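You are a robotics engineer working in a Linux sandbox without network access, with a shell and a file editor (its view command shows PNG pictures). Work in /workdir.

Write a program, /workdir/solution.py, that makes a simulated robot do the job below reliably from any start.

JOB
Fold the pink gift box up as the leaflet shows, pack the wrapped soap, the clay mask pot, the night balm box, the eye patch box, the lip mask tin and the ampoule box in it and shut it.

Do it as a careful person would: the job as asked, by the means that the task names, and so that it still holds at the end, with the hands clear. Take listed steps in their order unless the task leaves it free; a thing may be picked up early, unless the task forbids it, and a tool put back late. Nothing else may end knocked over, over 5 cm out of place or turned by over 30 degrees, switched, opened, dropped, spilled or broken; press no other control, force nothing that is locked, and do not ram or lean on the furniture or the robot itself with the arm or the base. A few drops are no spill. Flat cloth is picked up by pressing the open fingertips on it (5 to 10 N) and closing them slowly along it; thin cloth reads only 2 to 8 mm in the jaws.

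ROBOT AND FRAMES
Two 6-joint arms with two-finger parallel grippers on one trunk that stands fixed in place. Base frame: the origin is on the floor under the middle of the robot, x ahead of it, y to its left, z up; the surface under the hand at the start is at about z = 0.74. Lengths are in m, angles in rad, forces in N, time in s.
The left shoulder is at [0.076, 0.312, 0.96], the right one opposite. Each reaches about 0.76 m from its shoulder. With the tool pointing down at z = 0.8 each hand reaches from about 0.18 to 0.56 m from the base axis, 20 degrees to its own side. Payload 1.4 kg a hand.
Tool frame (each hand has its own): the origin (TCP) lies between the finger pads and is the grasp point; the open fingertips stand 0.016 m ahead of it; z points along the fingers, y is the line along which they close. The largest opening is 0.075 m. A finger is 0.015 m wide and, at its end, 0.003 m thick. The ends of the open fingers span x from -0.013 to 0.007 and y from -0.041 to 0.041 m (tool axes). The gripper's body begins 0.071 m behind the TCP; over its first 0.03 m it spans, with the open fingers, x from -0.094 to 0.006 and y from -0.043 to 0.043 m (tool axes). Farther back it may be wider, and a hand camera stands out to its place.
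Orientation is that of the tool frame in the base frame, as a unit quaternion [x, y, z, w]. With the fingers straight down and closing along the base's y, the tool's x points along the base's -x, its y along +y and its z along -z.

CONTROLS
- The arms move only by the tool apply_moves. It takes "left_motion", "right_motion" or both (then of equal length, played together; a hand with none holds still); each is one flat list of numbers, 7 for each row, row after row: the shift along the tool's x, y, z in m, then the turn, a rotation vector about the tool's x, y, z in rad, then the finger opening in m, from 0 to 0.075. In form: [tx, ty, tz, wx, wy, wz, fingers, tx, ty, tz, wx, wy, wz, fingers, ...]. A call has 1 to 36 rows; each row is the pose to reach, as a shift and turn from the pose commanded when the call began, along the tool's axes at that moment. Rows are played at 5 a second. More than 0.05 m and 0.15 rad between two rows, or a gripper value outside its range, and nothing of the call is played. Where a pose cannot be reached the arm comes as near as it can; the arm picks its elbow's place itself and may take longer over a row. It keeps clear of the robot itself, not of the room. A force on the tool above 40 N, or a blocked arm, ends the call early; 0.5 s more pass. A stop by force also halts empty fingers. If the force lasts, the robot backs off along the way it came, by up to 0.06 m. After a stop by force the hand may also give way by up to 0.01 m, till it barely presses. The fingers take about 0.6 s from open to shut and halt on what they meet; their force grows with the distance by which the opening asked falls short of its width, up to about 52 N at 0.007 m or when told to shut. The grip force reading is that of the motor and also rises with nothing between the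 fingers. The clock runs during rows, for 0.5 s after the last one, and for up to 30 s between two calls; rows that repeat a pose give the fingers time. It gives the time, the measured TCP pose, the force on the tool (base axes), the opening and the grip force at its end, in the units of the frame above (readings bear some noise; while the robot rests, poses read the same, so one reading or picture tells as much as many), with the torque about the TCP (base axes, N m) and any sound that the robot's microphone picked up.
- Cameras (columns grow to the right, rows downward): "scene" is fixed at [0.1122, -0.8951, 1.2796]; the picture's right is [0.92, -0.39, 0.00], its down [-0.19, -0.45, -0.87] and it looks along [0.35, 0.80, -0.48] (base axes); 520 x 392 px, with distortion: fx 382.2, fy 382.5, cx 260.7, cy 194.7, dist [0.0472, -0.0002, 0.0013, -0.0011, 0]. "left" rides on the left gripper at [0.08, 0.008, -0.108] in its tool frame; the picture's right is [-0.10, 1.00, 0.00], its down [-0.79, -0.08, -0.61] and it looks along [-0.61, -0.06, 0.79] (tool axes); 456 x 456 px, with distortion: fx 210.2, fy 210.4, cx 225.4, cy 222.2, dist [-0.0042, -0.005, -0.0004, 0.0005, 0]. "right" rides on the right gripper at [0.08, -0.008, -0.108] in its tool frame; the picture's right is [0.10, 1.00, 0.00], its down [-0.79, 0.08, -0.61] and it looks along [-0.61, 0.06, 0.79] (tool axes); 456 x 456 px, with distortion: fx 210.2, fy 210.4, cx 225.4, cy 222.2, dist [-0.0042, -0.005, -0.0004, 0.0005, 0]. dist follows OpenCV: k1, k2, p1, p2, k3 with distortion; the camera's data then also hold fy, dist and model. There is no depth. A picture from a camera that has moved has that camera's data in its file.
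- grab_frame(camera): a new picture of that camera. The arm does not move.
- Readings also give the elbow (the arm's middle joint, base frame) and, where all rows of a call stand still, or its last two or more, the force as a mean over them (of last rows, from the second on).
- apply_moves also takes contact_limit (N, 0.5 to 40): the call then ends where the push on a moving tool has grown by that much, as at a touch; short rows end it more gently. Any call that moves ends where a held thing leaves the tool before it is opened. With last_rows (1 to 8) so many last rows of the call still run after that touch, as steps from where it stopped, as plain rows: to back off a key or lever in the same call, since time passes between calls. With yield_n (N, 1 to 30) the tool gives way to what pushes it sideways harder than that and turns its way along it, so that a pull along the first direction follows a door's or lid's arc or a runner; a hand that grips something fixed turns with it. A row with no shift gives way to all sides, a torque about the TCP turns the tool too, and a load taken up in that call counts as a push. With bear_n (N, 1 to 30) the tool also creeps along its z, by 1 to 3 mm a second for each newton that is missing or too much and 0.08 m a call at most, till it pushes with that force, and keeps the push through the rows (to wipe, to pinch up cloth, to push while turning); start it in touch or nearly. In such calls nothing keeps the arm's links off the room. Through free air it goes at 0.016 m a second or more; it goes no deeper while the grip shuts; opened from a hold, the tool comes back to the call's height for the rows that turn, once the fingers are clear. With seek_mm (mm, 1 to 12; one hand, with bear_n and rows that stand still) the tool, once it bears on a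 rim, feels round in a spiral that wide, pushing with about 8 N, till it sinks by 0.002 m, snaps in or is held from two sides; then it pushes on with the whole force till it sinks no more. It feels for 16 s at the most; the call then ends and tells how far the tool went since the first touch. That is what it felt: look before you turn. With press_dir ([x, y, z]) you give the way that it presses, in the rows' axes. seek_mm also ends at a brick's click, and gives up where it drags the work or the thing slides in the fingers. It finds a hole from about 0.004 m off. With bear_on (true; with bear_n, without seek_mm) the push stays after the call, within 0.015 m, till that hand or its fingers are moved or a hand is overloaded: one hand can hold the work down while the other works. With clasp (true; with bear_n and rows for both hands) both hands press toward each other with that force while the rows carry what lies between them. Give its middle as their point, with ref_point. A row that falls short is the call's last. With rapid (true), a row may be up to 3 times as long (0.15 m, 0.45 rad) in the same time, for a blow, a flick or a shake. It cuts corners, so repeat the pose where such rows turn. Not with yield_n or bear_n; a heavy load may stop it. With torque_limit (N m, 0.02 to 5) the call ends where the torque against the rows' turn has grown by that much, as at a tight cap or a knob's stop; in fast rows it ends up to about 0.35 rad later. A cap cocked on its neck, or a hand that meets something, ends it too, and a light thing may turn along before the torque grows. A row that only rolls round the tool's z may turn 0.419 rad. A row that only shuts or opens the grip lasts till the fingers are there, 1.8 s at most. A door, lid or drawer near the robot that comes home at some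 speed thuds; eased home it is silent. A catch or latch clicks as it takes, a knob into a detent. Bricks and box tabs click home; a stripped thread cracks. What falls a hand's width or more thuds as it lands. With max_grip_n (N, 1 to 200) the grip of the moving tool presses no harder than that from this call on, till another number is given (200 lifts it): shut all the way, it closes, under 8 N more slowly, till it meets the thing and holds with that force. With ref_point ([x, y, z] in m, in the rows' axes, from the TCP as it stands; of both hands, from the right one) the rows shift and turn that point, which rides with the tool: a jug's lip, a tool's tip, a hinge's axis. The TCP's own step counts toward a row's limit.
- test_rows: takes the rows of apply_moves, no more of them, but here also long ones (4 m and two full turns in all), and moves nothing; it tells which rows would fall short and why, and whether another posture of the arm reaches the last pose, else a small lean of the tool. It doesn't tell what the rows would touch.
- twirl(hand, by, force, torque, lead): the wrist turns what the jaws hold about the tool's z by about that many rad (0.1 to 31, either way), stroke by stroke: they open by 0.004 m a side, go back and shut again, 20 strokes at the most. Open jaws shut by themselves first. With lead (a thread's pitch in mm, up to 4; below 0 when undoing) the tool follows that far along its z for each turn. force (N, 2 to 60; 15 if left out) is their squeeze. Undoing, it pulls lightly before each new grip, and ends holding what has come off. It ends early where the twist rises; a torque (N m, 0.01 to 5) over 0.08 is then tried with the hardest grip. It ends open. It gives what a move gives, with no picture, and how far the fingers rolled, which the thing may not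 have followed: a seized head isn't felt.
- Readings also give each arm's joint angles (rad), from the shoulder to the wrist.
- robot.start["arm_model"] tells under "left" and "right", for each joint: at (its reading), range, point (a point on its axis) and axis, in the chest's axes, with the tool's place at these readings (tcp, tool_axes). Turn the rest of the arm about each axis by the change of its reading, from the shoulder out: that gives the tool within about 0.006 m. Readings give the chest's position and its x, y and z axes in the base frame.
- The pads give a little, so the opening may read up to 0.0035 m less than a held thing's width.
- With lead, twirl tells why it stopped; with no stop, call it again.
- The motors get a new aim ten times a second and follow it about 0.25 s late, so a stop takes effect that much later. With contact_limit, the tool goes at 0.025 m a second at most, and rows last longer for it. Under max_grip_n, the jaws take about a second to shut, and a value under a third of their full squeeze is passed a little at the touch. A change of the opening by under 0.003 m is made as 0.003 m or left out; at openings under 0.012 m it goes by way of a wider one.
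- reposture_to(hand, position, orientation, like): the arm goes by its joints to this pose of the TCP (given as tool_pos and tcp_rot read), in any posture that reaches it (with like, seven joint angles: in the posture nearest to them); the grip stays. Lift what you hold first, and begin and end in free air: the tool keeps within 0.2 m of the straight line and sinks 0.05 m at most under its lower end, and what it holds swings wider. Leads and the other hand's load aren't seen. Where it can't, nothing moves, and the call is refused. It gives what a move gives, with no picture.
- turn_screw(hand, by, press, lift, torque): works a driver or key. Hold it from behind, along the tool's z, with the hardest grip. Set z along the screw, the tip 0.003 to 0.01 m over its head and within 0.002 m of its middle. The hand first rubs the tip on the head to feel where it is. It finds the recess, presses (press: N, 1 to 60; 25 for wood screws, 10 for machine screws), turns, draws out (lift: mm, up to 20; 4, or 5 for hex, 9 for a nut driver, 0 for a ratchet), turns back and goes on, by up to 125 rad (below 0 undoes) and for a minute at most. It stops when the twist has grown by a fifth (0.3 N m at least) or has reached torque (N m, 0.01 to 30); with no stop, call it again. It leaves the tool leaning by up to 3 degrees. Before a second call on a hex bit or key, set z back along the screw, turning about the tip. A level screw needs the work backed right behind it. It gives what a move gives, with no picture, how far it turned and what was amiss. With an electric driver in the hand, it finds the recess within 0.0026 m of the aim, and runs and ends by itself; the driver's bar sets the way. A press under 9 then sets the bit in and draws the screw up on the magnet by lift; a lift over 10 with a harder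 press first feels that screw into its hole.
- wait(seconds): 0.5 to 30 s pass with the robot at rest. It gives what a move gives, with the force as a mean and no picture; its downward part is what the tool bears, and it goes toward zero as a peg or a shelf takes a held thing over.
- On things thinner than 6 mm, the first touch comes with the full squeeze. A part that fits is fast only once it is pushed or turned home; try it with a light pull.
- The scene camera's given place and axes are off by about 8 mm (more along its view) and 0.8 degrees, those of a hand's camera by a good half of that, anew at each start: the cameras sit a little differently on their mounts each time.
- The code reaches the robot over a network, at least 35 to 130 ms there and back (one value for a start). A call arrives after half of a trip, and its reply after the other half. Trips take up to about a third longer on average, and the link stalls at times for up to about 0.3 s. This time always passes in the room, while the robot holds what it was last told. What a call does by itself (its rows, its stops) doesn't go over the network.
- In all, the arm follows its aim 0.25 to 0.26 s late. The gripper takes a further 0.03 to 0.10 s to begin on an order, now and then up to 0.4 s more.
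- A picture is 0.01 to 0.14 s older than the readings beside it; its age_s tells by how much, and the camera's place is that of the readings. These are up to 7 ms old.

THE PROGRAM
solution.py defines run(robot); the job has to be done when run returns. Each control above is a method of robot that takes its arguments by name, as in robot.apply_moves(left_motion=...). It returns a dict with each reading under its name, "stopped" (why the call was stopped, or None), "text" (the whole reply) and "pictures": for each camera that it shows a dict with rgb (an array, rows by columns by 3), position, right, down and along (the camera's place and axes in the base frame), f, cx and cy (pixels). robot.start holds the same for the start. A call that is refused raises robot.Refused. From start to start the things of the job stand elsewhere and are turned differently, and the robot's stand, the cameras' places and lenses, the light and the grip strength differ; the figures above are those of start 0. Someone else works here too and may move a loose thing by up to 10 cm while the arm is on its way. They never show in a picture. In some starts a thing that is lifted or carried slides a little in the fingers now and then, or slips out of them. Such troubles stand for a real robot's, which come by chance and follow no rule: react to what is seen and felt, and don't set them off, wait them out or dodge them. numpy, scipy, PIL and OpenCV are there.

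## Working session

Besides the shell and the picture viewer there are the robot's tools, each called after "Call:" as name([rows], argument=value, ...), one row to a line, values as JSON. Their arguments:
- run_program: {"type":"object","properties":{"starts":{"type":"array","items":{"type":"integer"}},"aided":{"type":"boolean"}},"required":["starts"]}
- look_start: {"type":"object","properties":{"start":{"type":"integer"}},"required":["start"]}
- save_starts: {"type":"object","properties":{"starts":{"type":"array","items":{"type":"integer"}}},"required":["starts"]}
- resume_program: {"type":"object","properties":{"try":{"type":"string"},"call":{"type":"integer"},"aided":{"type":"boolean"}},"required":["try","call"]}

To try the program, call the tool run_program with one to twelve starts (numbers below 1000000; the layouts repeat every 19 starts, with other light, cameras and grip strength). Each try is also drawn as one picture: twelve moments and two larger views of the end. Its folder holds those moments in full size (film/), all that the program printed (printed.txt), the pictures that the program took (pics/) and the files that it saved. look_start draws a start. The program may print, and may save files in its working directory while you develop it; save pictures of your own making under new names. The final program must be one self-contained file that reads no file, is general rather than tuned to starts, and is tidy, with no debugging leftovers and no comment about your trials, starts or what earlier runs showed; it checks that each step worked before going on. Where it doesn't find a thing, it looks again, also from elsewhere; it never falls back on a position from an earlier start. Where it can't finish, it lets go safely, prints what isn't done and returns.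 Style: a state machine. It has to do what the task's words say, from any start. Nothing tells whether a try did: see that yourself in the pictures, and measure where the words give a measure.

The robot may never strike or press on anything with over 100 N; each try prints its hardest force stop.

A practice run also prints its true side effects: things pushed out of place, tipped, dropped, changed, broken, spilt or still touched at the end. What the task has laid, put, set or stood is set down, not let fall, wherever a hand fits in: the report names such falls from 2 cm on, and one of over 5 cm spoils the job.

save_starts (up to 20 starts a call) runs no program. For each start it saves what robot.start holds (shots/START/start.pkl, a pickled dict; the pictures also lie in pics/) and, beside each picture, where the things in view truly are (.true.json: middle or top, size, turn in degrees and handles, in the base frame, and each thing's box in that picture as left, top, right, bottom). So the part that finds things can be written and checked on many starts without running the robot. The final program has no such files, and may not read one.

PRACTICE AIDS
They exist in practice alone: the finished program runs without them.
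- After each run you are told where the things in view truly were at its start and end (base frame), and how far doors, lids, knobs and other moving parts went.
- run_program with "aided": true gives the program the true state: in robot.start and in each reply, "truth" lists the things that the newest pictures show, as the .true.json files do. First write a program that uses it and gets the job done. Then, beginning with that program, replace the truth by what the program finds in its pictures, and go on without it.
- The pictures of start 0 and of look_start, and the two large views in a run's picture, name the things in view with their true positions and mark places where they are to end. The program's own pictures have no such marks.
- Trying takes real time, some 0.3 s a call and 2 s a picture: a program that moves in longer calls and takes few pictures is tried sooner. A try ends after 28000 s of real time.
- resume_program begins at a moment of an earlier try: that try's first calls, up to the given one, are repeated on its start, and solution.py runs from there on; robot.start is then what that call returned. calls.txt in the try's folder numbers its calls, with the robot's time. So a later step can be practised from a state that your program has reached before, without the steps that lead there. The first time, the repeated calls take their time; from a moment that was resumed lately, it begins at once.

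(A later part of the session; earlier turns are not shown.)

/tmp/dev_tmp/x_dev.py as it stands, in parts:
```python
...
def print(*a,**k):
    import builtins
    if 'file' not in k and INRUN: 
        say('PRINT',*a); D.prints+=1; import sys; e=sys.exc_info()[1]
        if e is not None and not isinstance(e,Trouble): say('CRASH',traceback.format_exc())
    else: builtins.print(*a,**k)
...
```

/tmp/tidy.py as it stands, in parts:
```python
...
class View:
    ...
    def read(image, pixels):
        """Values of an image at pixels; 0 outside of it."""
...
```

```bash
cd /workdir; cat dev/p9z_job.py; cat dev/p5_room.py; sed -n 1,40p dev/p1_core.py
```

```text
# ---------------------------------------------------------------- the job

SIDES = ("near", "far")
EARS = [f"{side} {end} ear" for end in ("front", "back") for side in SIDES]


class Job:
    """The state machine. Each state judges by what was last seen whether its part is done. If it
    is, it names the next state; if not, it makes one stroke, whose outcome is looked at."""

    STATES = (("find the box", "survey", 4),        # its part, its method, its turns at most
              ("raise the sides", "sides", 30),
              ("fold the ears in", "ears", 24),
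              ("fold the front wall over", "front_wall", 30),
              ("fold the lid's wings and flap", "lid_tabs", 40),
              ("raise the back wall", "back_wall", 5),
              ("pack the goods", "pack", 45),
              ("shut the lid", "shut", 13))

    def __init__(self, robot):
        self.rig = Rig(robot)
        self.packer = Packer(self.rig)
        self.waiting, self.turns = list(self.STATES), 0
        self.tapped = set()                 # the wings that were pushed in since the last try to shut

    def run(self):
        while self.waiting and self.turns <= self.waiting[0][2]:
            self.take_turn()
        self.rig.let_go()
        left = ", ".join(part for part, _, _ in self.waiting)
        print(f"Not done: {left}." if left else "The box is packed and shut.")

    def take_turn(self):
        part, state, _ = self.waiting[0]
        try:
            self.rig.review()
            if getattr(self, state)():
                self.waiting, self.turns = self.waiting[1:], 0
                return
        except Exception as trouble:
            print(f"{part}: {trouble}")
            self.rig.let_go()
            if self.rig.room and not self.rig.unseen:
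                self.rig.unseen = self.rig.right, Stroke()
        self.turns += 1

    def angle(self, name):
        return raised(self.rig.box, name)

    def lifted(self, name, least, stroke):
        """Whether a panel's edge is high enough for a stroke, which needs more once it has failed."""
        return self.angle(name) > least + 3 * min(self.rig.tries[stroke.__name__, name], 3)

    @staticmethod
    def need(made):
        if not made:
            raise Trouble("there is no room for the next stroke")

    def survey(self):
        rig = self.rig
        for hand in HANDS:                  # the fingers show how each camera sits
            rig.view(hand)
        view = rig.view("scene")
        if not rig.estimate.find(view):
            raise Trouble("the box isn't in sight")
        rig.estimate.update([view])
        rig.look(rig.right)
        view.correct(rig.estimate.mean[ERRORS["scene"]])
        rig.room = Room(view, rig.box)
        self.packer.glimpse(view)
        rig.look(rig.left, (0.0, 0.12))
        return True

    def sides(self):
        for name in SIDES:
            if self.angle(name) < 78:
                return self.need(scoop_side(self.rig, name) if self.lifted(name, 11, Scoop)
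                                 else claw_up(self.rig, name))
        return True

    def ears(self):
        for name in EARS:
            if self.angle(name) < 68:
                return self.need(fork_ear(self.rig, name))
            if "back" in name and self.angle(name) < 87:
                return self.need(squeeze_ear(self.rig, name))
        return True

    def front_wall(self):
        wall, bend = self.angle("front"), self.angle("inner")
        if wall > 80 and (bend > 165 or latched(self.rig)):
            for name in ("top", "inner"):
                self.rig.estimate.assume(name, math.pi / 2, 0.03)
            return True
        return self.need(tuck_front(self.rig) if wall > 20 and bend > 50
                         else lift_front(self.rig) if bend > 70
                         else scoop_inner(self.rig) if self.lifted("inner", 11, Scoop)
                         else claw_up(self.rig, "inner"))

    def lid_tabs(self):
        for name in (*WINGS[::-1], "flap"):
            least, lasts = ((43, (108, 98)) if name == "flap" else
                            (93 if self.rig.tries["Clamp", name] < 4 else 87, (136, 126, 116)))
            angle = self.angle(name)
            if angle < least:
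                return self.need(clamp_down(self.rig, name) if angle > 55
                                 else self.lifted(name, 17, Pinch)
                                 and swing_up(self.rig, name, *lasts) or claw_up(self.rig, name))
        return True

    def back_wall(self):
        return self.angle("back") + self.angle("lid") > 12 or self.need(hoist_back(self.rig))

    def pack(self):
        return self.packer.step()

    def shut(self):
        slant = self.angle("back") + self.angle("lid")
        if slant > 176:
            return True
        if slant > 165:
            self.rig.unseen = self.rig.right, Stroke()
            raise Trouble("something holds the lid up")
        for name in WINGS:
            if (slant < 120 and name not in self.tapped
                    and self.angle(name) < 91 + 3 * self.rig.tries["Shut", "back", "lid"]):
                self.tapped.add(name)
                if tap_wing(self.rig, name):
                    return False
        self.tapped = set()
        return self.need(shut_lid(self.rig))


def run(robot):
    Job(robot).run()


# ---------------------------------------------------------------- the table

CELL = 0.005
PAPER = np.array([-0.08, 0.22])         # tint of the leaflet against that of the table
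GRID = np.stack(np.meshgrid(np.arange(0.0, 1.0, CELL), np.arange(-1.0, 0.7, CELL), [TABLE],
                            indexing="ij"), -1)[:, :, 0]


def cells(points):
    return ((np.asarray(points)[..., :2] - GRID[0, 0, :2]) / CELL).round().astype(np.int32)


def opened(mask, size):
    return cv2.morphologyEx(mask.astype(np.uint8), cv2.MORPH_OPEN, np.ones((size, size), np.uint8))


def closed(mask, size):
    return cv2.morphologyEx(mask.astype(np.uint8), cv2.MORPH_CLOSE, np.ones((size, size), np.uint8))


def largest(mask):
    """The largest connected part of a mask."""
    count, labels, stats, _ = cv2.connectedComponentsWithStats(mask.astype(np.uint8))
    return labels == (1 + np.argmax(stats[1:, cv2.CC_STAT_AREA]) if count > 1 else -1)


def hull(mask):
    filled = np.zeros(mask.shape, np.uint8)
    if mask.any():
        cv2.fillConvexPoly(filled, cv2.convexHull(cv2.findNonZero(mask.astype(np.uint8))), 1)
    return filled > 0


def spanned(line):
    """A row of flags, with the gaps between them filled."""
    return np.maximum.accumulate(line) & np.maximum.accumulate(line[::-1])[::-1]


def distances(mask):
    """For each cell of the table's map, how far it is from the nearest cell outside a mask."""
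    return cv2.distanceTransform(mask.astype(np.uint8), cv2.DIST_L2, 5) * CELL


class Room:
    """A map of where the table bears the box, and of what is in its way."""

    def __init__(self, view, box):
        """From a picture of the table, whose colour is that round the box. It stands square to
        the robot, which hides a part of it."""
        pixels, card = view.project(GRID), np.zeros(GRID.shape[:2], np.uint8)
        for polygon in np.split(cells(box.corners())[:, ::-1], CORNER_SPLITS):
            cv2.fillConvexPoly(card, polygon, 1)
        tint, light = view.read(view.tint, pixels), view.read(view.light, pixels)
        off, seen = distances(card == 0), view.read(view.free, pixels) > 0.99
        ring = (off > 0.015) & (off < 0.1) & (light > 2) & (GRID[..., 0] > box.x - 0.05) & seen
        odd = np.linalg.norm(tint - np.median(tint[ring], 0), axis=-1)
        dark = np.median(light[ring]) - light
        wood = opened((odd < 0.08) & (dark < 0.6), 5) > 0
        labels = cv2.connectedComponents(np.uint8(wood | (off < 0.025)))[1]
        edge = GRID[wood & (labels == labels[tuple(cells([box.x, box.y]))]), 0].min()
        wood &= GRID[..., 0] >= edge
        self.inside = distances(np.outer(spanned(wood.any(1)), spanned(wood.any(0)))) - CELL
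        things = opened((odd > 0.15) & (off > 0.015) & (self.inside > 0.02) & seen, 3)
        self.clear = distances((closed(things, 19) == 0) & (GRID[..., 0] > SLAB - 0.06)) - CELL
        paper = np.linalg.norm(tint - np.median(tint[ring], 0) - PAPER, axis=-1) < 0.13
        paper &= (dark < 0.5) & (self.inside > 0.04) & seen
        paper = hull(largest(closed(opened(paper, 2), 3)))
        foot = np.where(paper, GRID[..., 0], np.inf).min(0)
        self.leaflet = distances(~paper | (foot > foot.min() + 0.07))

    @staticmethod
    def at(field, points):
        """The value of a map under each of some points."""
        where = np.clip(cells(points), 0, np.array(field.shape) - 1)
        return field[where[..., 0], where[..., 1]]

    def least(self, field, T, points):
        """The least value of a map under some points, for each of some motions."""
        where = T[:, :2, :3] @ np.asarray(points).T + T[:, :2, 3:]
        return self.at(field, where.swapaxes(1, 2)).min(1)

    def spares(self, points):
        """Whether the middles of a hand's parts keep clear of the leaflet, which leans back."""
        return self.at(self.leaflet, points) + 0.3 * np.minimum(points[..., 2] - TABLE, 0.1) > 0.06

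    def bears(self, T, points, spare):
        return self.least(self.inside, T, points) > spare if len(points) else True

    def spots(self):
        """Points of the table where a small thing may be put down."""
        return GRID[::4, ::4][(np.minimum(self.inside, self.clear - 0.015) > 0.045)[::4, ::4]]

    def leeway(self, model, T):
        """How far the box stays from other things, for each of some places of it."""
        corners = model.corners()
        return self.least(self.clear, T, np.vstack([corners, (corners + np.roll(corners, 1, 0)) / 2]))

    def passable(self, model, now, shifts):
        """Which shifts of x, y and yaw keep the box on the table and clear of other things."""
        good, middles = np.ones(len(shifts), bool), [[0, 0, 0], [0, -0.1, 0]]
        for measure, least in ((lambda T: self.least(self.inside, T, middles), 0.05),
                               (lambda T: self.leeway(model, T), 0.014)):
            least = min(least, measure(places(*now)[None])[0])
            for t in np.arange(8, 0, -1) / 8:
                good[good] = measure(places(*(now + t * shifts[good]).T)) >= least
        return good
"""Folds the pink gift box up, packs the six goods in it and shuts it.

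A model of the blank with its creases is fitted to the pictures after every stroke; the same fit
learns how the arms and the cameras are off. Job, at the end of the file, is the state machine: it
picks the next stroke by the angles that were last seen. Where the hands can't reach a stroke, the
box is first slid to a place where they can.
"""
import collections
import contextlib
import copy
import itertools
import math
import re

import cv2
import numpy as np
from scipy.linalg import block_diag
from scipy.spatial.distance import cdist
from scipy.spatial.transform import Rotation

HANDS = ("left", "right")
UP = np.array([0.0, 0.0, 1.0])
OPEN = 0.075
TIP = np.array([0.0, 0.0, 0.016])       # end of the shut fingers, tool frame


# ---------------------------------------------------------------- geometry

def unit(v):
    v = np.asarray(v, float)
    return v / np.linalg.norm(v)


def turn(axis, angle):
    """Rotation matrix about a unit axis."""
    x, y, z = axis
    c, s = math.cos(angle), math.sin(angle)
    k = 1 - c
    return np.array([[c + x * x * k, x * y * k - z * s, x * z * k + y * s],
                     [y * x * k + z * s, c + y * y * k, y * z * k - x * s],
```

```bash
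cd /workdir; cat dev/p6_rig.py
```

```text
# ---------------------------------------------------------------- looking and making room

SPOTS = (("lid", -0.2), ("floor", -0.04), ("floor", 0.04), ("front", 0.1), ("inner", 0.165))
TIPS = ((0, 0), (18, 0), (34, 0), (-20, 0), (0, 18), (0, -18), (0, 34), (0, -34), (25, 25), (25, -25))
GAZE = np.array([0.024, 0.0, 0.156])    # middle of what a hand's camera sees best, tool frame


def heading(degrees):
    return np.array([math.cos(math.radians(degrees)), math.sin(math.radians(degrees)), 0.0])


def upright(degrees, tip_forward=0.0, tip_aside=0.0):
    """Fingers down with the camera side towards a heading, or tipped away from the camera,
    or to its side."""
    return axes(-UP, heading(degrees)) @ rot_exp(np.radians([tip_aside, -tip_forward, 0.0]))


def places(x, y, yaw):
    """Motions on the table, as an array of poses."""
    x, y, yaw = np.broadcast_arrays(x, y, yaw)
    T = np.tile(np.eye(4), x.shape + (1, 1))
    T[..., 0, 0], T[..., 0, 1], T[..., 0, 3] = np.cos(yaw), -np.sin(yaw), x
    T[..., 1, 0], T[..., 1, 1], T[..., 1, 3] = np.sin(yaw), np.cos(yaw), y
    return T


class Way:
    """A way of doing a step: the arm, its farthest poses for the box at the origin, what speaks
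    against it, and whatever else the step needs."""
    elbow = 0.0                         # how far the elbow has to be bent at the first pose
    point = None                        # where it presses the box on the table
    own = beside = slice(None)          # the poses of its own and of the other arm that meet

    def __init__(self, arm, poses, cost=0.0, **details):
        self.arm, self.poses, self.cost = arm, np.array(poses), cost
        self.__dict__.update(details)

    def reached(self, T, spare):
        """For each of some places of the box, whether the arm reaches all of the poses."""
        good = self.arm.kin.solve(T @ self.poses[0])[:, 2] > self.elbow + 8 * spare
        if self.point is not None:
            good &= self.arm.rig.room.bears(T, [self.point], 0.02 + self.width / 2)
        for target in self.poses:
            good[good] = self.arm.reaches(T[good] @ target, spare)
        return good

    def price(self, T):
        return self.cost + 0.3 * self.arm.effort(T @ self.poses[0])


class Rig:
    """The robot with its newest reading, and what it knows of the box and the table."""

    def __init__(self, robot):
        self.robot, self.reading, self.heard = robot, dict(robot.start), ""
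        self.estimate, self.room = Estimate(), None
        self.unseen = None                  # the arm and the stroke whose outcome isn't seen yet
        self.tries, self.dice = collections.Counter(), np.random.default_rng(0)
        self.arms = {hand: Arm(self, hand) for hand in HANDS}
        self.left, self.right = self.arms.values()

    def call(self, name, **arguments):
        reply = getattr(self.robot, name)(**arguments)
        self.reading, self.heard = self.reading | reply, self.heard + (reply.get("heard") or "")
        return reply

    def picture(self, camera):
        return self.call("grab_frame", camera=camera)["pictures"][camera]

    @property
    def box(self):
        return self.estimate.box

    @property
    def place(self):
        """Motion from the box at the origin to where it stands."""
        return places(*self.estimate.mean[:3])

    @property
    def model(self):
        """The box as it is folded now, at the origin."""
        return self.box.moved(0, 0, 0)

    def view(self, camera):
        picture = self.picture(camera)
        view = View(picture) if camera == "scene" else self.arms[camera].view(picture)
        view.correct(view.gain @ self.estimate.mean[ERRORS[camera]])
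        for hand in set(HANDS) - {camera}:
            self.arms[hand].hide(view)
        return view

    def face(self, arm, point, avoid=None):
        """Bring a hand's camera over a point, or as near to that as it gets."""
        inward, rims = unit((arm.kin.base - point) * [1, 1, 0]), self.box.rims()
        ways = list(itertools.product(range(0, 360, 15), (0, 15, 30), (0, 0.05, 0.1, 0.15, -0.05),
                                      (0, 0.06)))
        poses = np.array([tool_at(point + back * inward + up * UP, upright(degrees, tip), GAZE)
                          for degrees, tip, back, up in ways])
        cost = arm.effort(poses) + np.abs(ways) @ [0, 0.02, 20, 40]
        if avoid is not None:
            cost += 5 * np.maximum(poses[:, :3, 0] @ avoid[:3, 0], 0)
        poses = poses[np.argsort(cost + 100 * ~arm.reaches(poses))]
        self.reach(arm, next((T for T in poses if not touches(T, OPEN, rims, 0.012)), poses[0]))

    def look(self, arm, at=(0.0, 0.0), groups=()):
        """Look at the box from over a point of it, and from elsewhere if that doesn't do."""
        self.estimate.loosen(0.01, *CREASES)
        if abs(arm.other.goal[1, 3] - self.box.y) < 0.3:
            self.park(arm.other)
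        for attempt in range(4):
            self.face(arm, carry(self.box.frame(), [*at, 0.0]), arm.goal if attempt else None)
            views = [self.view(arm.hand), self.view("scene")]
            if attempt > 1:
                self.estimate.find(views[1])
            if self.estimate.update_widely(views, groups, 0.53 - 0.02 * attempt):
                return
            self.estimate.disturb(0.02)
        raise Trouble("the box isn't seen as expected")

    def glance(self, arm, groups=()):
        """From where a hand is about to work, make sure of where the box stands."""
        before = self.place
        self.estimate.disturb(0.004)
        seen = self.estimate.update([self.view(arm.hand), self.view("scene")], groups, 0.43)
        shift, angle = apart(before, self.place)
        if not seen or shift > 0.02 or angle > 0.15:
            raise Trouble("the box isn't where it was")

    def review(self):
        """See what the last stroke has done."""
        if self.unseen:
            arm, stroke = self.unseen
            self.estimate.disturb(0.008)
            self.estimate.loosen(0.07, *[name for name in CREASES if any(
                self.estimate.angle(crease) > 5 for crease in lineage(name)[:-1])])
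            self.look(arm, stroke.watched, stroke.outcomes)
            self.unseen = None

    def holds(self, spots=SPOTS, later=(), width=0.0):
        """The ways to press on the box with the fingertips, where it lies on the table, clear
        of its panels as they are now and as they will be folded later."""
        model, found = self.model, []
        rims, frames = np.vstack([model.folded(f).rims() for f in ({}, *later)]), model.frames()
        tips = [tip for tip in TIPS if not (width and tip[1])]
        for (name, v), u in itertools.product(spots, (0.0, -0.05, 0.05)):
            if carry(frames[name], [u, v, 0.0])[2] > TABLE + 0.006:
                continue
            point = np.array([u, v, TABLE + CARD])
            for degrees, tip in itertools.product(range(0, 360, 20), tips):
                T = tool_at(point, upright(degrees, *tip))
                if not touches([shifted(T, k * UP) for k in (0, 0.02, 0.04)], width, rims, 0.009):
                    asked = shifted(T, -0.04 * T[:3, 2] * [1, 1, 0])    # as the wrist gives way
                    found += [Way(arm, [T, shifted(T, 0.08 * UP), asked], point=point, width=width,
                                  cost=0.06 * math.hypot(*tip) + 10 * abs(u), own=slice(0, 3, 2))
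                              for arm in self.arms.values()]
        return found

    def team(self, ways, helps, T, spare, limit):
        """For a place of the box, the best of some ways of doing a step and the best of each group
        of ways for the other hand to help, if less than a limit speaks against the whole."""
        best, helpers = None, {}
        for way in sorted(ways, key=lambda way: way.cost):
            price, team, other = way.price(T), [way], way.arm.other
            for n, group in enumerate(helps):
                if price >= limit:
                    break
                if (other, n) not in helpers:
                    poses = T @ np.array([each.poses for each in group])
                    good = (np.array([each.arm is other for each in group])
                            & (self.room.at(self.room.inside, poses[:, 0, :3, 3]) > 0.025 + spare))
                    good[good] = other.reaches(poses[good], spare).all(1)
                    helpers[other, n] = ([*itertools.compress(group, good)],
                                         other.kin.balls(poses[good, group[0].own]))
                group, balls = helpers[other, n]
                if not group:
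                    price = np.inf
                    break
                gaps = arms_apart(way.arm.kin.balls(T @ way.poses[group[0].beside]), balls)
                costs = np.where(gaps > 0.006 + spare / 2, 250 * np.maximum(0.03 - gaps, 0)
                                 + [each.cost for each in group], np.inf)
                price, team = price + costs.min(), team + [group[int(np.argmin(costs))]]
            if price < limit:
                limit, best = price, team
        return limit, best

    def choose(self, ways, helps, footing, goals, fares, spare, limit=np.inf):
        """Of some places of the box, in the order of what it costs to get there, the best one for
        a step: what speaks against it, the place, and the ways to work there."""
        T, best = places(*goals.T), (limit, None, None)
        able = (np.array([way.reached(T, spare) for way in ways]) & self.room.bears(T, footing, spare)
                & (self.room.leeway(self.model, T) > 0.008 + spare))
        found = 0
        for k in np.flatnonzero(able.any(0))[:400]:
            if fares[k] + 2 > best[0] or found > 60:
                break
            price, team = self.team([*itertools.compress(ways, able[:, k])], helps, T[k], spare,
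                                    best[0] - fares[k])
            best = (price + fares[k], goals[k], team) if team else best
            found += best[0] < np.inf
        return best

    def station(self, ways, helps=(), footing=(), unrest=0.0):
        """See to it that the box stands where one of some ways of doing a step is in reach,
        together with one way of each group of helps, and with the points of footing over the
        table; unrest speaks against its present place. It gives the best ways, or None."""
        for _ in range(5 if ways and all(helps) else 0):
            now = self.estimate.mean[:3].copy()
            stays = [self.choose(ways, helps, footing, now[None], [unrest + fare], spare)
                     for spare, fare in ((0.008, 0), (0.0, 3))]
            price, _, team = min(stays, key=lambda best: best[0])
            for spare, step in ((0.016, 0.03), (0.008, 0.02), (0.003, 0.013)):
                shifts = np.array(np.meshgrid(*[step * scale * np.arange(-count, count + 1) for
                                                scale, count in ((1, 9), (1.5, 8), (8, 5))]))
                shifts = shifts.reshape(3, -1).T
                fares = 3 + 15 * np.linalg.norm(shifts * [1, 1, 0.2], axis=1)
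                order = np.argsort(fares)[1:]
                order = order[fares[order] + 2 < price]
                order = order[self.room.passable(self.model, now, shifts[order])]
                goal = self.choose(ways, helps, footing, now + shifts[order], fares[order], spare,
                                   price)[1]
                if goal is not None:
                    break
            if goal is None:
                return team
            self.slide(goal)
            unrest = 0.0
        return None

    def fly(self, arm, T, width=OPEN, height=0.1):
        """Bring a hand to a pose in free air, as high as it takes to pass over the box."""
        rims = self.box.rims()
        for height in np.arange(height, 0.24, 0.04):
            since, over = arm.lifted(arm.goal, height), arm.lifted(T, height)
            if not touches(arm.route(over, since)[1:-1] or [over], OPEN, rims, 0.015):
                break
        arm.rise(height)
        arm.travel(over, width)
        if over is not T:
            arm.move(T)

    def park(self, arm):
        """Bring a hand to where it waits, and the other one too if that is in its way."""
        if arm.free_to(arm.berth):
            self.fly(arm, arm.berth)
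        else:
            self.withdraw()

    def withdraw(self):
        """Bring both hands to where they wait, from wherever they are."""
        for arm in [self.left, self.right] * 8:
            if apart(arm.goal, arm.berth)[0] > 0.001:
                with contextlib.suppress(Halt):
                    if carry(arm.goal, TIP)[2] > TABLE + 0.08 and arm.free_to(arm.berth):
                        self.fly(arm, arm.berth)
                        continue
                with contextlib.suppress(Halt):
                    arm.back_out()

    def clear_for(self, arm, poses):
        """Take the other hand out of the way of one that is to go to some poses."""
        over = [arm.lifted(T, 0.1) for T in (arm.goal, poses[0])]
        if arm.gap(over + arm.route(poses[0]) + list(poses)) < 0.025:
            self.park(arm.other)

    def reach(self, arm, T, width=OPEN):
        """Bring a hand to a pose over the box."""
        self.clear_for(arm, [T])
        self.fly(arm, T, width, 0.07)

    def join(self, arm, T, width):
        """Bring a hand to a pose over the box, round the other one, which holds the box."""
        arm.rise(0.1)
        enough = min(0.015, arm.gap([T]) - 0.002, arm.gap([arm.goal]) - 0.002)
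        away = unit((arm.kin.base - arm.other.kin.base) + (T - arm.other.goal)[:3, 3] * [3, 3, 0])
        shifts = [far * turn(UP, angle) @ away + up * UP for far in (0.06, 0.12, 0.18)
                  for up in (0.02, 0.08) for angle in (0.0, 0.8, -0.8)]
        detours = [[]] + [[shifted(T, way)] for way in shifts] + [
            [shifted(arm.goal, way), shifted(T, way)] for way in shifts] + [[arm.berth]]
        for stops in detours:
            legs = zip([*stops, T], [arm.goal, *stops])
            if all(arm.reaches(end) and arm.gap(arm.route(end, since)) > enough
                   for end, since in legs):
                break
        for stop in (*stops, T):
            arm.travel(stop, width)

    def pin(self, hold, force=12.0):
        """Press the box on the table, or take it by a side."""
        arm, (T, over) = hold.arm, self.place @ hold.poses[:2]
        if hold.point is None:
            self.reach(arm, over, 0.04)
            arm.move(T, step=0.02, hold=1)
            arm.settle(0.003)
            arm.move(width=0, hold=2, max_grip_n=20)
        else:
            self.reach(arm, over, hold.width)
            arm.bear(T, carry(self.place, hold.point), force)
            if T[2, 2] < -0.99:
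                arm.feel(TIP, TABLE + CARD)

    def unpin(self, hold):
        if hold.point is None:
            hold.arm.move(width=0.04, hold=1, max_grip_n=200)
        else:
            hold.arm.lift_off()
        over = shifted(hold.arm.goal, 0.065 * UP)
        if hold.arm.gap([over]) > 0.008:
            hold.arm.move(over)
        else:
            self.withdraw()

    def let_go(self):
        """After a mishap, open both hands a little and bring them back to where they wait."""
        for arm in self.arms.values():
            arm.goal, arm.trim, arm.laden = arm.tool(), np.zeros(3), False
            with contextlib.suppress(Halt):
                arm.move(width=min(arm.get("gripper_width") + 0.02, OPEN), hold=2, max_grip_n=200)
        self.withdraw()

    def handles(self, later=()):
        """The ways to take the box by a side that stands, clear of its other panels as they are
        now and as they will be folded later."""
        model, found = self.model, []
        for name in ("near", "far"):
            angle = math.degrees(model.folds[name])
            own = [panel for panel in PANELS if name in lineage(panel)]
            rims = np.vstack([model.folded(folds).rims(*own) for folds in ({}, *later)])
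            for side, pitch, along in itertools.product(
                    (1, -1) if angle > 70 else (), (0, 18, -18, 35, -35), (0.0, 0.025, -0.025)):
                crease = Crease(model, name, along)
                T = tool_at(crease.at(crease.length - 0.02, angle), crease.grip(angle, side, pitch))
                poses = [T, shifted(T, 0.07 * UP)]
                if (not touches(poses, 0.04, rims, 0.009)
                        and along * (T[:3, 0] @ crease.axis) > -0.001):
                    found += [Way(arm, poses, 0.03 * abs(pitch) + 10 * abs(along))
                              for arm in self.arms.values()]
        return found

    def slide(self, goal):
        """Move the box on the table, as far towards a goal as one hand gets."""
        if self.estimate.angle("back") + self.estimate.angle("lid") > 125:
            raise Trouble("the lid is in the way of moving the box")
        now = self.estimate.mean[:3].copy()
        stops = np.linspace(now, goal, int(np.linalg.norm((goal - now) * [1, 1, 0.2]) / 0.012) + 2)
        path, handles = places(*stops.T), self.handles()
        ways = handles or self.holds([("floor", 0.0), ("lid", -0.17)], width=OPEN)
        counts = [np.cumprod(way.reached(path, 0.0)).sum() for way in ways]
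        count, way = max(zip(counts, ways), key=lambda item: (item[0], -item[1].price(path[0])),
                         default=(0, None))
        if count < 2:
            raise Trouble("the box is out of reach")
        self.clear_for(way.arm, path[[0, count // 2, count - 1]] @ way.poses[1])
        (self.haul if handles else self.drag)(way, path[:count])
        self.estimate.mean[:3] = stops[count - 1]
        self.estimate.disturb(0.015)
        self.look(way.arm)

    def haul(self, handle, path):
        """Move the box by a side."""
        self.pin(handle)
        handle.arm.move(*path @ shifted(handle.poses[0], 0.002 * UP), hold=1)
        handle.arm.settle(0.003)
        self.unpin(handle)

    def drag(self, hold, path):
        """Move the box with the open fingertips pressed on it."""
        arm, point, T = hold.arm, hold.point, hold.poses[0]
        self.pin(hold, 13.0)
        for _ in range(3):              # the box turns along only where both fingers bear
            lean = np.dot(arm.get("ft_torque"), arm.tool()[:3, 0])
            if abs(lean) < 0.3:
                break
            T = twisted(T, np.r_[0, 0, 0, 0.03 * np.sign(lean) * T[:3, 0]], point)
            arm.move(arm.pressing(path[0] @ T, carry(path[0], point), 13 * UP), hold=1)
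            arm.keep(None, 13)
        way = carry(path[-1], point) - carry(path[0], point)
        friction = -4 * way / (np.linalg.norm(way) + 0.01)
        for part in np.array_split(path, len(path) // 8 + 1):
            arm.move(*[arm.pressing(P @ T, carry(P, point), 13 * UP + friction) for P in part])
            arm.keep(part[-1] @ T, 13)
        for _ in range(3):
            if apart(path[-1] @ T, arm.tool())[0] > 0.006:
                arm.move(hold=1)
                arm.keep(path[-1] @ T, 13)
        arm.lift_off()
```

```bash
cd /workdir; echo; cat /tmp/dryp.py; echo; cat /tmp/dry.py | head -70
```

```text
exec(open('/workdir/dev/lib.py').read())
PREP=pickle.load(open('/tmp/prep.pkl','rb'))
def dry(k,at=None):
    r=R_(); r.start=start(k); job=Job(r); rig=job.rig; E=rig.estimate; out=[]; t0=time.time(); P=job.packer; TT=truth(k)
    pic,T,b=PREP[k]; v=View(pic); v.pose=T; E.place(Box(*b),0.001); rig.room=Room(v,rig.box)
    def slide(goal): out.append('>%.0f,%.0f,%.0f'%(goal[0]*100,goal[1]*100,np.degrees(goal[2]))); E.mean[:3]=goal
    rig.slide=slide
    for n in CREASES: E.mean[SLOT[n]]=np.radians({'back':40,'lid':5,'flap':45}.get(n,88))
    for it in P.items:
        t=TT[it.name]; it.place=pose(turn(UP,math.radians(t['yaw'])),[*t['centre'][:2],FLOOR])
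    def fetch(item,grip,put):
        out.append(f"{item.name[:3]}{grip.arm.hand[0]}{grip.kind[1]}"+('' if put.seat is not None else '@%.0f,%.0f'%tuple(put.spot[:2,3]*100))+(f'({put.cost:.0f})' if put.seat is not None else ''))
        if put.seat is None: item.place=put.spot
        else: item.place,item.packed=rig.place@put.seat,True
    P.fetch=fetch
    try:
        for _ in range(25):
            if P.step(): break
    except Trouble as e: out.append('TROUBLE '+str(e))
    print(k,'%.0f,%.0f,%.0f'%(b[0]*100,b[1]*100,np.degrees(b[2])),' '.join(out),'%.0fs'%(time.time()-t0),flush=True)
for k in eval(sys.argv[1]): dry(k)

exec(open('/workdir/dev/lib.py').read())
PREP=pickle.load(open('/tmp/prep.pkl','rb'))
def dry(k):
    r=R_(); r.start=start(k); job=Job(r); rig=job.rig; E=rig.estimate; out=[]; t0=time.time()
    pic,T,b=PREP[k]; v=View(pic); v.pose=T; E.place(Box(*b),0.001); rig.room=Room(v,rig.box)
    def slide(goal): out.append('>%.0f,%.0f,%.0f'%(goal[0]*100,goal[1]*100,np.degrees(goal[2]))); E.mean[:3]=goal
    rig.slide=slide
    def setf(**f):
        for n,a in f.items(): E.mean[SLOT[n]]=np.radians(a)
    def perform(rig,plan,kinds,pins=None,aids=None,arms=None):
        t=time.time(); strokes={kind:plan(rig.model,*kind) for kind in kinds}
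        ways=[Way(arm,s.poses(),kinds[kind],kind=kind,elbow=s.elbow) for kind,s in strokes.items() for arm in arms or rig.arms.values()]
        team=rig.station(ways,[g for g in (pins,aids) if g is not None],strokes[ways[0].kind].footing)
        s=strokes[ways[0].kind]; n=type(s).__name__; t=time.time()-t; slow='(%.0fs)'%t if t>8 else ''
        if not team: out.append('NO-'+n+slow); return False
        c=sum(w.cost for w in team); g=''
        if len(team)>1: g='/%.0f'%(1000*min(arms_apart(team[0].arm.kin.balls(rig.place@team[0].poses[h.beside]),h.arm.kin.balls(rig.place@h.poses[h.own])) for h in team[1:]))
        out.append(n[:2]+(team[0].arm.hand[0] if arms is None else '')+'%.0f'%c+g+slow); name=list(s.outcomes[0][0])[0]
        f={'Claw':{name:20},'Scoop':{name:90},'Fork':{name:79},'Squeeze':{name:94},'Lift':dict(front=31,inner=66,top=6),'Tuck':dict(front=90,top=86,inner=94),'Pinch':{name:48 if name=='flap' else 70},'Clamp':{name:93.5 if k%2 or 1 else 0},'Hoist':dict(back=24),'Tap':{name:96},'Shut':dict(back=88,lid=92)}[n]
        setf(**f); return True
    globals()['perform']=perform
    for _,state,most in Job.STATES[1:]:
        if state=='pack': setf(**{'near wing':89,'far wing':89}); continue
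        try:
            while not getattr(job,state)(): pass
        except Trouble as e: out.append('TROUBLE'); break
        out.append('|')
    print(k,'%.0f,%.0f,%.0f'%(b[0]*100,b[1]*100,np.degrees(b[2])),' '.join(out),'%.0fs'%(time.time()-t0),flush=True)
for k in eval(sys.argv[1]): dry(k)
```

View /workdir/start0/pics/000_scene.png

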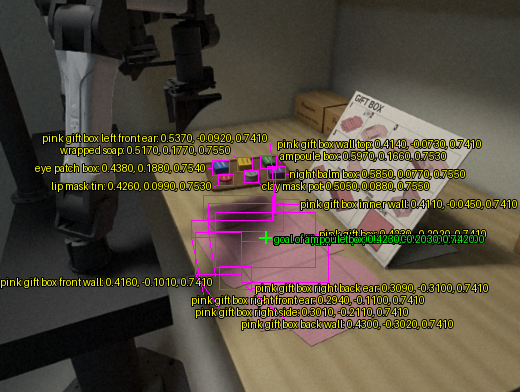

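```bash
cd /workdir; cat dev/lib.py | head -40; sed -i 's/rig.room=Room(v,rig.box)/[a.hide(v) for a in rig.arms.values()]; rig.room=Room(v,rig.box)/' /tmp/dry.py /tmp/dryp.py
sed 's/^    def fetch/    order=["wra","cla","nig","eye","lip","amp"]; P.items.sort(key=lambda i: order.index(i.name[:3]))\n    def fetch/' /tmp/dryp.py > /tmp/dryp2.py
export OMP_NUM_THREADS=1 OPENBLAS_NUM_THREADS=1
(timeout 560 python3 /tmp/dryp.py "range(0,19)" > /tmp/o1.txt 2>&1 &  timeout 560 python3 /tmp/dryp2.py "range(0,19)" > /tmp/o2.txt 2>&1; wait); cat /tmp/o1.txt; echo; cat /tmp/o2.txt
```

```text
import pickle,json,glob,os,sys,time
for f in sorted(glob.glob('/workdir/dev/p[1-9]*_*.py')): exec(compile(open(f).read(),f,'exec'))
np.set_printoptions(linewidth=200,suppress=True,precision=3)
def load(run): return pickle.load(open(f'/workdir/runs/{run}/log.pkl','rb'))
def meas(l,h): return pose(Rotation.from_quat(l[h+'_tcp_rot']).as_matrix(),l[h+'_tool_pos'])
NAMES={'right side':'near','left side':'far','front wall':'front','wall top':'top','inner wall':'inner','back wall':'back','lid':'lid','lid flap':'flap','right lid wing':'near wing','left lid wing':'far wing','right front ear':'near front ear','left front ear':'far front ear','right back ear':'near back ear','left back ear':'far back ear'}
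def truebox(T):
    b=T['pink gift box']; return Box(b['centre'][0],b['centre'][1],np.radians((b['yaw']+360)%360-180),{v:np.radians(T[k]['now']) for k,v in NAMES.items() if k in T})
def draw(view,box,scale=2,reach=3,gamma=0.6):
    im=cv2.resize((255*(view.rgb[...,::-1]/255.)**gamma).astype(np.uint8),None,fx=scale,fy=scale,interpolation=cv2.INTER_CUBIC)
    e=Edges(view,box); m,s=e.match(reach)
    for p,o,l,k in zip(e.pixels,e.outline,e.line,s):
        cv2.circle(im,tuple(int(v) for v in ((p+0.5)*scale-0.5).round()),1,((0,255,0) if o else (255,0,0) if l else (255,255,0)) if k>0.2 else (0,0,255),-1)
    return im
def sheet(ims,cols,out='/workdir/v/a.png'):
    H=max(i.shape[0] for i in ims);W=max(i.shape[1] for i in ims)
    ims=[cv2.copyMakeBorder(i,0,H-i.shape[0],0,W-i.shape[1],0) for i in ims]
    while len(ims)%cols: ims.append(np.zeros_like(ims[0]))
    cv2.imwrite(out,np.vstack([np.hstack(ims[r:r+cols]) for r in range(0,len(ims),cols)]))
def truth(k):
    T={}
    for f in glob.glob(f'/workdir/shots/{k}/pics/*.true.json'):
        d=json.load(open(f)); d=d if isinstance(d,list) else d.get('things',d)
        for t in d: T[t['name'].replace('pink gift box ','')]=t
    return T
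def start(k): return pickle.load(open(f'/workdir/shots/{k}/start.pkl','rb'))
class R_: pass
def mkrig(s):
    r=R_(); r.start=s; return Rig(r)
import io
class _U(pickle.Unpickler):
    def persistent_load(s,i): return globals()[i]
def Unpick(b): return _U(io.BytesIO(b)).load()
def replay(L,n,k=0):
    """estimate before, views and groups of the look that ended at call n"""
    E,vs,groups=Unpick(L[n]['updates'][k]); views=[]
    for i,(cam,given,pivot,gain,free) in enumerate(vs):
        m=max(j for j in L if j<=n and cam in L[j]['pics'])
        v=View(L[m]['pics'][cam],cam); v.pose=v.given=given; v.pivot,v.gain,v.free=pivot,gain,(np.unpackbits(free)[:v.free.size].reshape(v.free.shape) if free.ndim==1 else free).astype(np.float32); views.append(v)
    return E,views,groups
0 42,-21,4 lipr20(2) eyel0@30,14 eyer0(0) >39,-12,4 clal0(1) wral20(3) nigl30(4) ampl20@30,14 ampr0(0) 17s
1 41,-15,0 lipl20(2) eyel0@36,10 eyer0(0) clal20(2) >38,-10,-13 wral10(1) nigl30(5) ampl30(5) 9s
2 38,-12,-28 lipl0(0) eyel0@30,14 eyer0(0) clal0(1) wral10(1) nigl30@44,2 nigr10(2) ampl20(3) 10s
3 39,-29,19 lipr0(0) eyer20(2) clar0(1) wral0@38,2 wrar0(0) nigr30(6) ampl10@38,2 ampr0(0) 13s
4 37,-28,-15 lipr0(0) eyel0@44,4 eyer0(0) clar20(4) wral0@44,4 wrar0(0) nigl30@50,-10 nigr0(1) ampl30@44,4 ampr0(0) 15s
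5 44,-20,-4 lipl0@44,2 lipr0(0) eyel0@32,12 eyer0(0) >38,-15,-4 clal10(2) wral20(3) >38,-11,-4 nigl20(2) ampl20(2) 17s
6 36,-22,1 lipr0(0) eyel0@38,9 eyer0(0) clal20(3) wral0@38,9 wrar0(0) nigl30@48,-4 nigr0(1) ampl0@38,9 ampr0(0) 13s
7 45,-31,5 lipr0(0) eyel0@30,14 eyer0(0) clal0@44,5 clar0(1) wral0@30,14 wrar0(0) nigl30@52,-8 nigr0(1) ampl20@46,-8 ampr0(0) 18s
8 49,-12,-22 lipl0@40,8 lipr0(0) eyel0@40,6 eyer10(1) clal20(2) wral30@40,8 wrar0(0) nigl40@50,4 nigr20(2) ampl40@42,6 ampr0(0) 13s
9 40,-28,-6 lipr0(0) eyel0@43,5 eyer0(0) clar20(4) wral0@43,5 wrar0(0) nigl30@48,-8 nigr0(1) ampl30@43,5 ampr0(0) 16s
10 44,-23,-14 lipr20(2) eyel0@36,10 eyer0(0) clal20@48,-6 clar0(1) wral0@36,10 wrar0(0) nigl37@50,-6 nigr0(1) ampl30@50,-6 ampr0(0) 17s
11 41,-21,13 lipr0(0) eyel0@30,14 eyer0(0) >38,-12,13 clal0(1) wral20(3) nigl30(4) ampl20@30,14 ampr0(0) 16s
12 40,-15,-7 lipl20(2) eyel0@32,12 eyer0(0) clal10(2) >37,-11,-7 wral10(1) nigl20(2) ampl20(3) 10s
13 45,-23,-14 lipr20(2) eyel0@38,-4 eyer0(0) clal0@42,-6 clar0(1) wral0@38,-4 wrar0(0) nigl30@50,-6 nigr0(1) ampl20@46,-6 ampr0(0) 15s
14 40,-10,1 lipl0(0) eyel0@30,14 eyer0(0) clal0(1) wral20(3) nigl20(2) ampl20@40,8 ampr0(0) 8s
15 50,-22,-5 lipl0@44,2 lipr0(0) eyel0@40,8 eyer0(0) clal30@50,-4 clar0(1) wral30@46,0 wrar0(0) nigl43@50,-4 nigr0(1) ampl43@50,-4 ampr0(0) 16s
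16 39,-26,-21 lipr0(0) eyel0@30,10 eyer0(0) clar20(2) wral0@30,12 wrar0(0) nigl30@43,2 nigr10(2) ampl20@43,2 ampr0(0) 14s
17 42,-18,0 >39,-9,0 lipl0(0) eyel0@32,12 eyer0(0) clal0(1) wral10(1) nigl30(4) ampl20(3) 13s
18 32,-25,4 lipr0(0) eyer20(4) clar0(5) >35,-16,-10 wral20(3) >35,-12,-10 nigl20(2) ampl20(3) 14s

0 42,-21,4 wral0@30,14 wrar0(0) >42,-16,4 clal20(2) nigl30@40,-2 nigr0(0) eyel0@30,14 eyer0(0) lipr20(2) ampl20@40,-2 ampr0(0) 19s
1 41,-15,0 >38,-10,-13 wral10(1) clal20(1) nigl30(5) eyel0@36,10 eyer0(0) lipl0(1) ampl30(5) 10s
2 38,-12,-28 wral10(1) clal0(1) nigl30@44,2 nigr10(1) eyel0@30,14 eyer0(0) lipl20(2) ampl20(3) 11s
3 39,-29,19 wral0@38,-10 wrar0(0) clar0(1) nigr30(6) eyer20(2) lipr0(0) ampl10@38,2 ampr0(0) 14s
4 37,-28,-15 wral0@32,12 wrar0(0) clar20(4) nigl30@50,-10 nigr0(0) eyel0@32,12 eyer0(0) lipr0(0) ampl30@44,4 ampr0(0) 15s
5 44,-20,-4 wral0@32,12 wrar0(0) >41,-15,-4 clal20(2) >38,-11,-4 nigl20(2) >32,-6,10 eyel10(1) lipl0(0) ampl20(2) 13s
6 36,-22,1 wral0@44,-4 wrar0(0) clal20(3) nigl30@48,-4 nigr0(0) eyel0@28,2 eyer0(0) lipr0(0) ampl0@38,9 ampr0(0) 13s
7 45,-31,5 wral0@30,14 wrar0(0) clal0@42,-8 clar0(1) nigl30@52,-8 nigr0(0) eyel0@30,14 eyer0(0) lipr0(0) ampl20@46,-8 ampr0(0) 17s
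8 49,-12,-22 wral30@40,8 wrar0(0) clal20(4) nigl40@50,4 nigr20(2) eyel0@40,6 eyer10(1) lipl0@42,12 lipr20(1) ampl40@42,6 ampr0(0) 13s
9 40,-28,-6 wral0@32,12 wrar0(0) clar20(4) nigl30@48,-8 nigr0(0) eyel0@32,12 eyer0(0) lipr0(0) ampl30@43,5 ampr0(0) 15s
10 44,-23,-14 wral0@36,10 wrar0(0) >38,-18,-14 clal20(1) nigl37@50,-6 nigr10(1) eyel0@36,10 eyer0(0) lipr20(2) ampl30@36,10 ampr0(0) 16s
11 41,-21,13 wral0@30,14 wrar0(0) >41,-17,13 clal20(2) nigl30(4) eyel0@30,14 eyer0(0) lipr0(0) ampl20@30,14 ampr0(0) 17s
12 40,-15,-7 >37,-11,-7 wral10(1) clal0(1) nigl20(2) eyel0@32,12 eyer0(0) lipl0(1) ampl20(3) 11s
13 45,-23,-14 wral0@38,-4 wrar0(0) clal0@42,-6 clar0(1) nigl30@50,-6 nigr0(0) eyel0@38,-4 eyer0(0) lipr0(2) ampl20@46,-6 ampr0(0) 14s
14 40,-10,1 wral20(3) clal0(1) nigl20(2) eyel0@30,14 eyer0(0) lipl0(1) ampl20@40,8 ampr0(0) 9s
15 50,-22,-5 wral30@46,0 wrar0(0) clal30@50,-4 clar0(1) eyel0@40,8 eyer0(0) lipl0@44,2 nigl43@50,-6 nigr0(0) lipr0(0) ampl43@50,-4 ampr0(0) 17s
16 39,-26,-21 wral0@30,12 wrar0(0) clar20(2) nigl30@50,-10 nigr10(1) eyel0@30,10 eyer0(0) lipr0(0) ampl20@43,2 ampr0(0) 15s
17 42,-18,0 wral0@32,12 wrar0(0) clal20(3) nigl30@48,0 nigr0(0) eyel0@32,12 eyer0(0) >36,-14,14 lipl0(0) ampl20@32,12 ampr0(0) 18s
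18 32,-25,4 >35,-16,-10 wral20(3) clar20(2) >33,-14,-10 nigl20(2) eyer20(4) lipr0(0) ampl20@38,5 ampr0(0) 15s
```

```bash
cd /workdir; cat > /tmp/e.py <<'EOF'
exec(open('/workdir/dev/ed.py').read())
f='p9_pack.py'
import inspect
print(open('/workdir/dev/ed.py').read())
EOF
python3 /tmp/e.py; cat /tmp/prep2.py; cat /tmp/rooms.py; grep -n "hull(" dev/p*.py
```

```text
def sub(f,a,b,n=1):
    f='/workdir/dev/'+f; s=open(f).read(); assert s.count(a)>=1,(f,a[:60]); assert n==0 or s.count(a)==n,(f,a[:60],s.count(a)); open(f,'w').write(s.replace(a,b))
def between(f,a,b,new):
    f='/workdir/dev/'+f; s=open(f).read(); assert s.count(a)==1,(f,a,s.count(a)); i=s.index(a); j=s.index(b,i+1) if b else len(s); open(f,'w').write(s[:i]+new+s[j:])

exec(open('/workdir/dev/lib.py').read())
out={}
for k in eval(sys.argv[1]):
    s=start(k); T=truth(k); rig=mkrig(s); p=s['pictures']['scene']; rig.picture=lambda c: p
    v=rig.view('scene'); E=rig.estimate; ok=E.find(v); ok2=E.update([v]); b=truebox(T) if 'pink gift box' in T else None
    e=box_err(E,T) if b else None
    if not(ok and ok2) or e is None or np.abs(e).max()>45: print(k,'FIND',ok,ok2,round(E.agreement,2),e)
    if b:
        c=carry(b.frame(),[0,-0.002,0]); rig.estimate=E=Estimate(); E.place(Box(c[0],c[1],b.yaw),0.002); v.correct(np.zeros(6))
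        st=E.refine([v],E.mean.copy(),(24,17,12,8,5,4,3))[0]; E.mean=st[:len(E.mean)]
    v.correct(E.mean[ERRORS['scene']]); out[k]=(p,v.pose,tuple(E.mean[:3]))
pickle.dump(out,open(sys.argv[2],'wb'))
exec(open('/workdir/dev/lib.py').read())
P=pickle.load(open('/tmp/pa.pkl','rb'))|pickle.load(open('/tmp/pb.pkl','rb')); TR={}
for k in sorted(P):
    t=[v for x,v in truth(k).items() if 'tray' in x]
    if t: TR[k%19]=t[0]
rows=[]
for k in sorted(P,key=lambda k:(k%19,k)):
    p,T,b=P[k]; rig=mkrig(start(k)); rig.picture=lambda c: p; v=View(p); v.pose=T; [a.hide(v) for a in rig.arms.values()]; R=Room(v,Box(*b))
    ins=R.inside>0; xs=GRID[:,0,0]; ys=GRID[0,:,1]; near=[xs[ins[:,cells([0,y])[1]]].min() if ins[:,cells([0,y])[1]].any() else 9 for y in (-0.45,-0.2,0.1)]
    t=TR.get(k%19); ti=tc=np.nan
    if t:
        c=np.array([[1,1,0],[-1,1,0],[-1,-1,0],[1,-1,0]])*np.array(t['size'])/2
        o=carry(pose(turn(UP,math.radians(t['yaw'])),t['centre']),np.linspace(c,np.roll(c,1,0),12).reshape(-1,3)); ti=R.at(R.inside,o).min(); tc=R.at(R.clear,o[o[:,1]<t['centre'][1]]).max()
    lf=R.leaflet==0
    rows.append([k,k%19,*np.array(near)*1000,ys[ins.any(0)].min()*1000,ys[ins.any(0)].max()*1000,ti*1000,tc*1000,xs[lf.any(1)].min()*1000 if lf.any() else 0,ys[lf.any(0)].min()*1000 if lf.any() else 0,ys[lf.any(0)].max()*1000 if lf.any() else 0,len(R.spots())])
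A=np.array(rows); np.save('/tmp/rooms.npy',A)
names='k lay x-.45 x-.2 x.1 ymin ymax trayin trayclear leafx leafy0 leafy1 spots'.split()
print(names); print('median',np.nanmedian(A,0).round())
for r in A:
    m=np.nanmedian(A[A[:,1]==r[1]],0); d=np.abs(r-m)
    bad=[f'{n}={x:.0f}({y:.0f})' for n,x,y,dd,lim in zip(names,r,m,d,[1e9,1,20,20,25,40,250,1e9,1e9,25,50,60,1e9]) if dd>lim]+(['trayin=%.0f'%r[7]] if r[7]<20 else [])+(['trayclear=%.0f'%r[8]] if r[8]>15 else [])
    if bad: print(int(r[0]),int(r[1]),' '.join(bad))
dev/p5_room.py:29:def hull(mask):
dev/p5_room.py:69:        paper = hull(largest(closed(opened(paper, 2), 3)))
```

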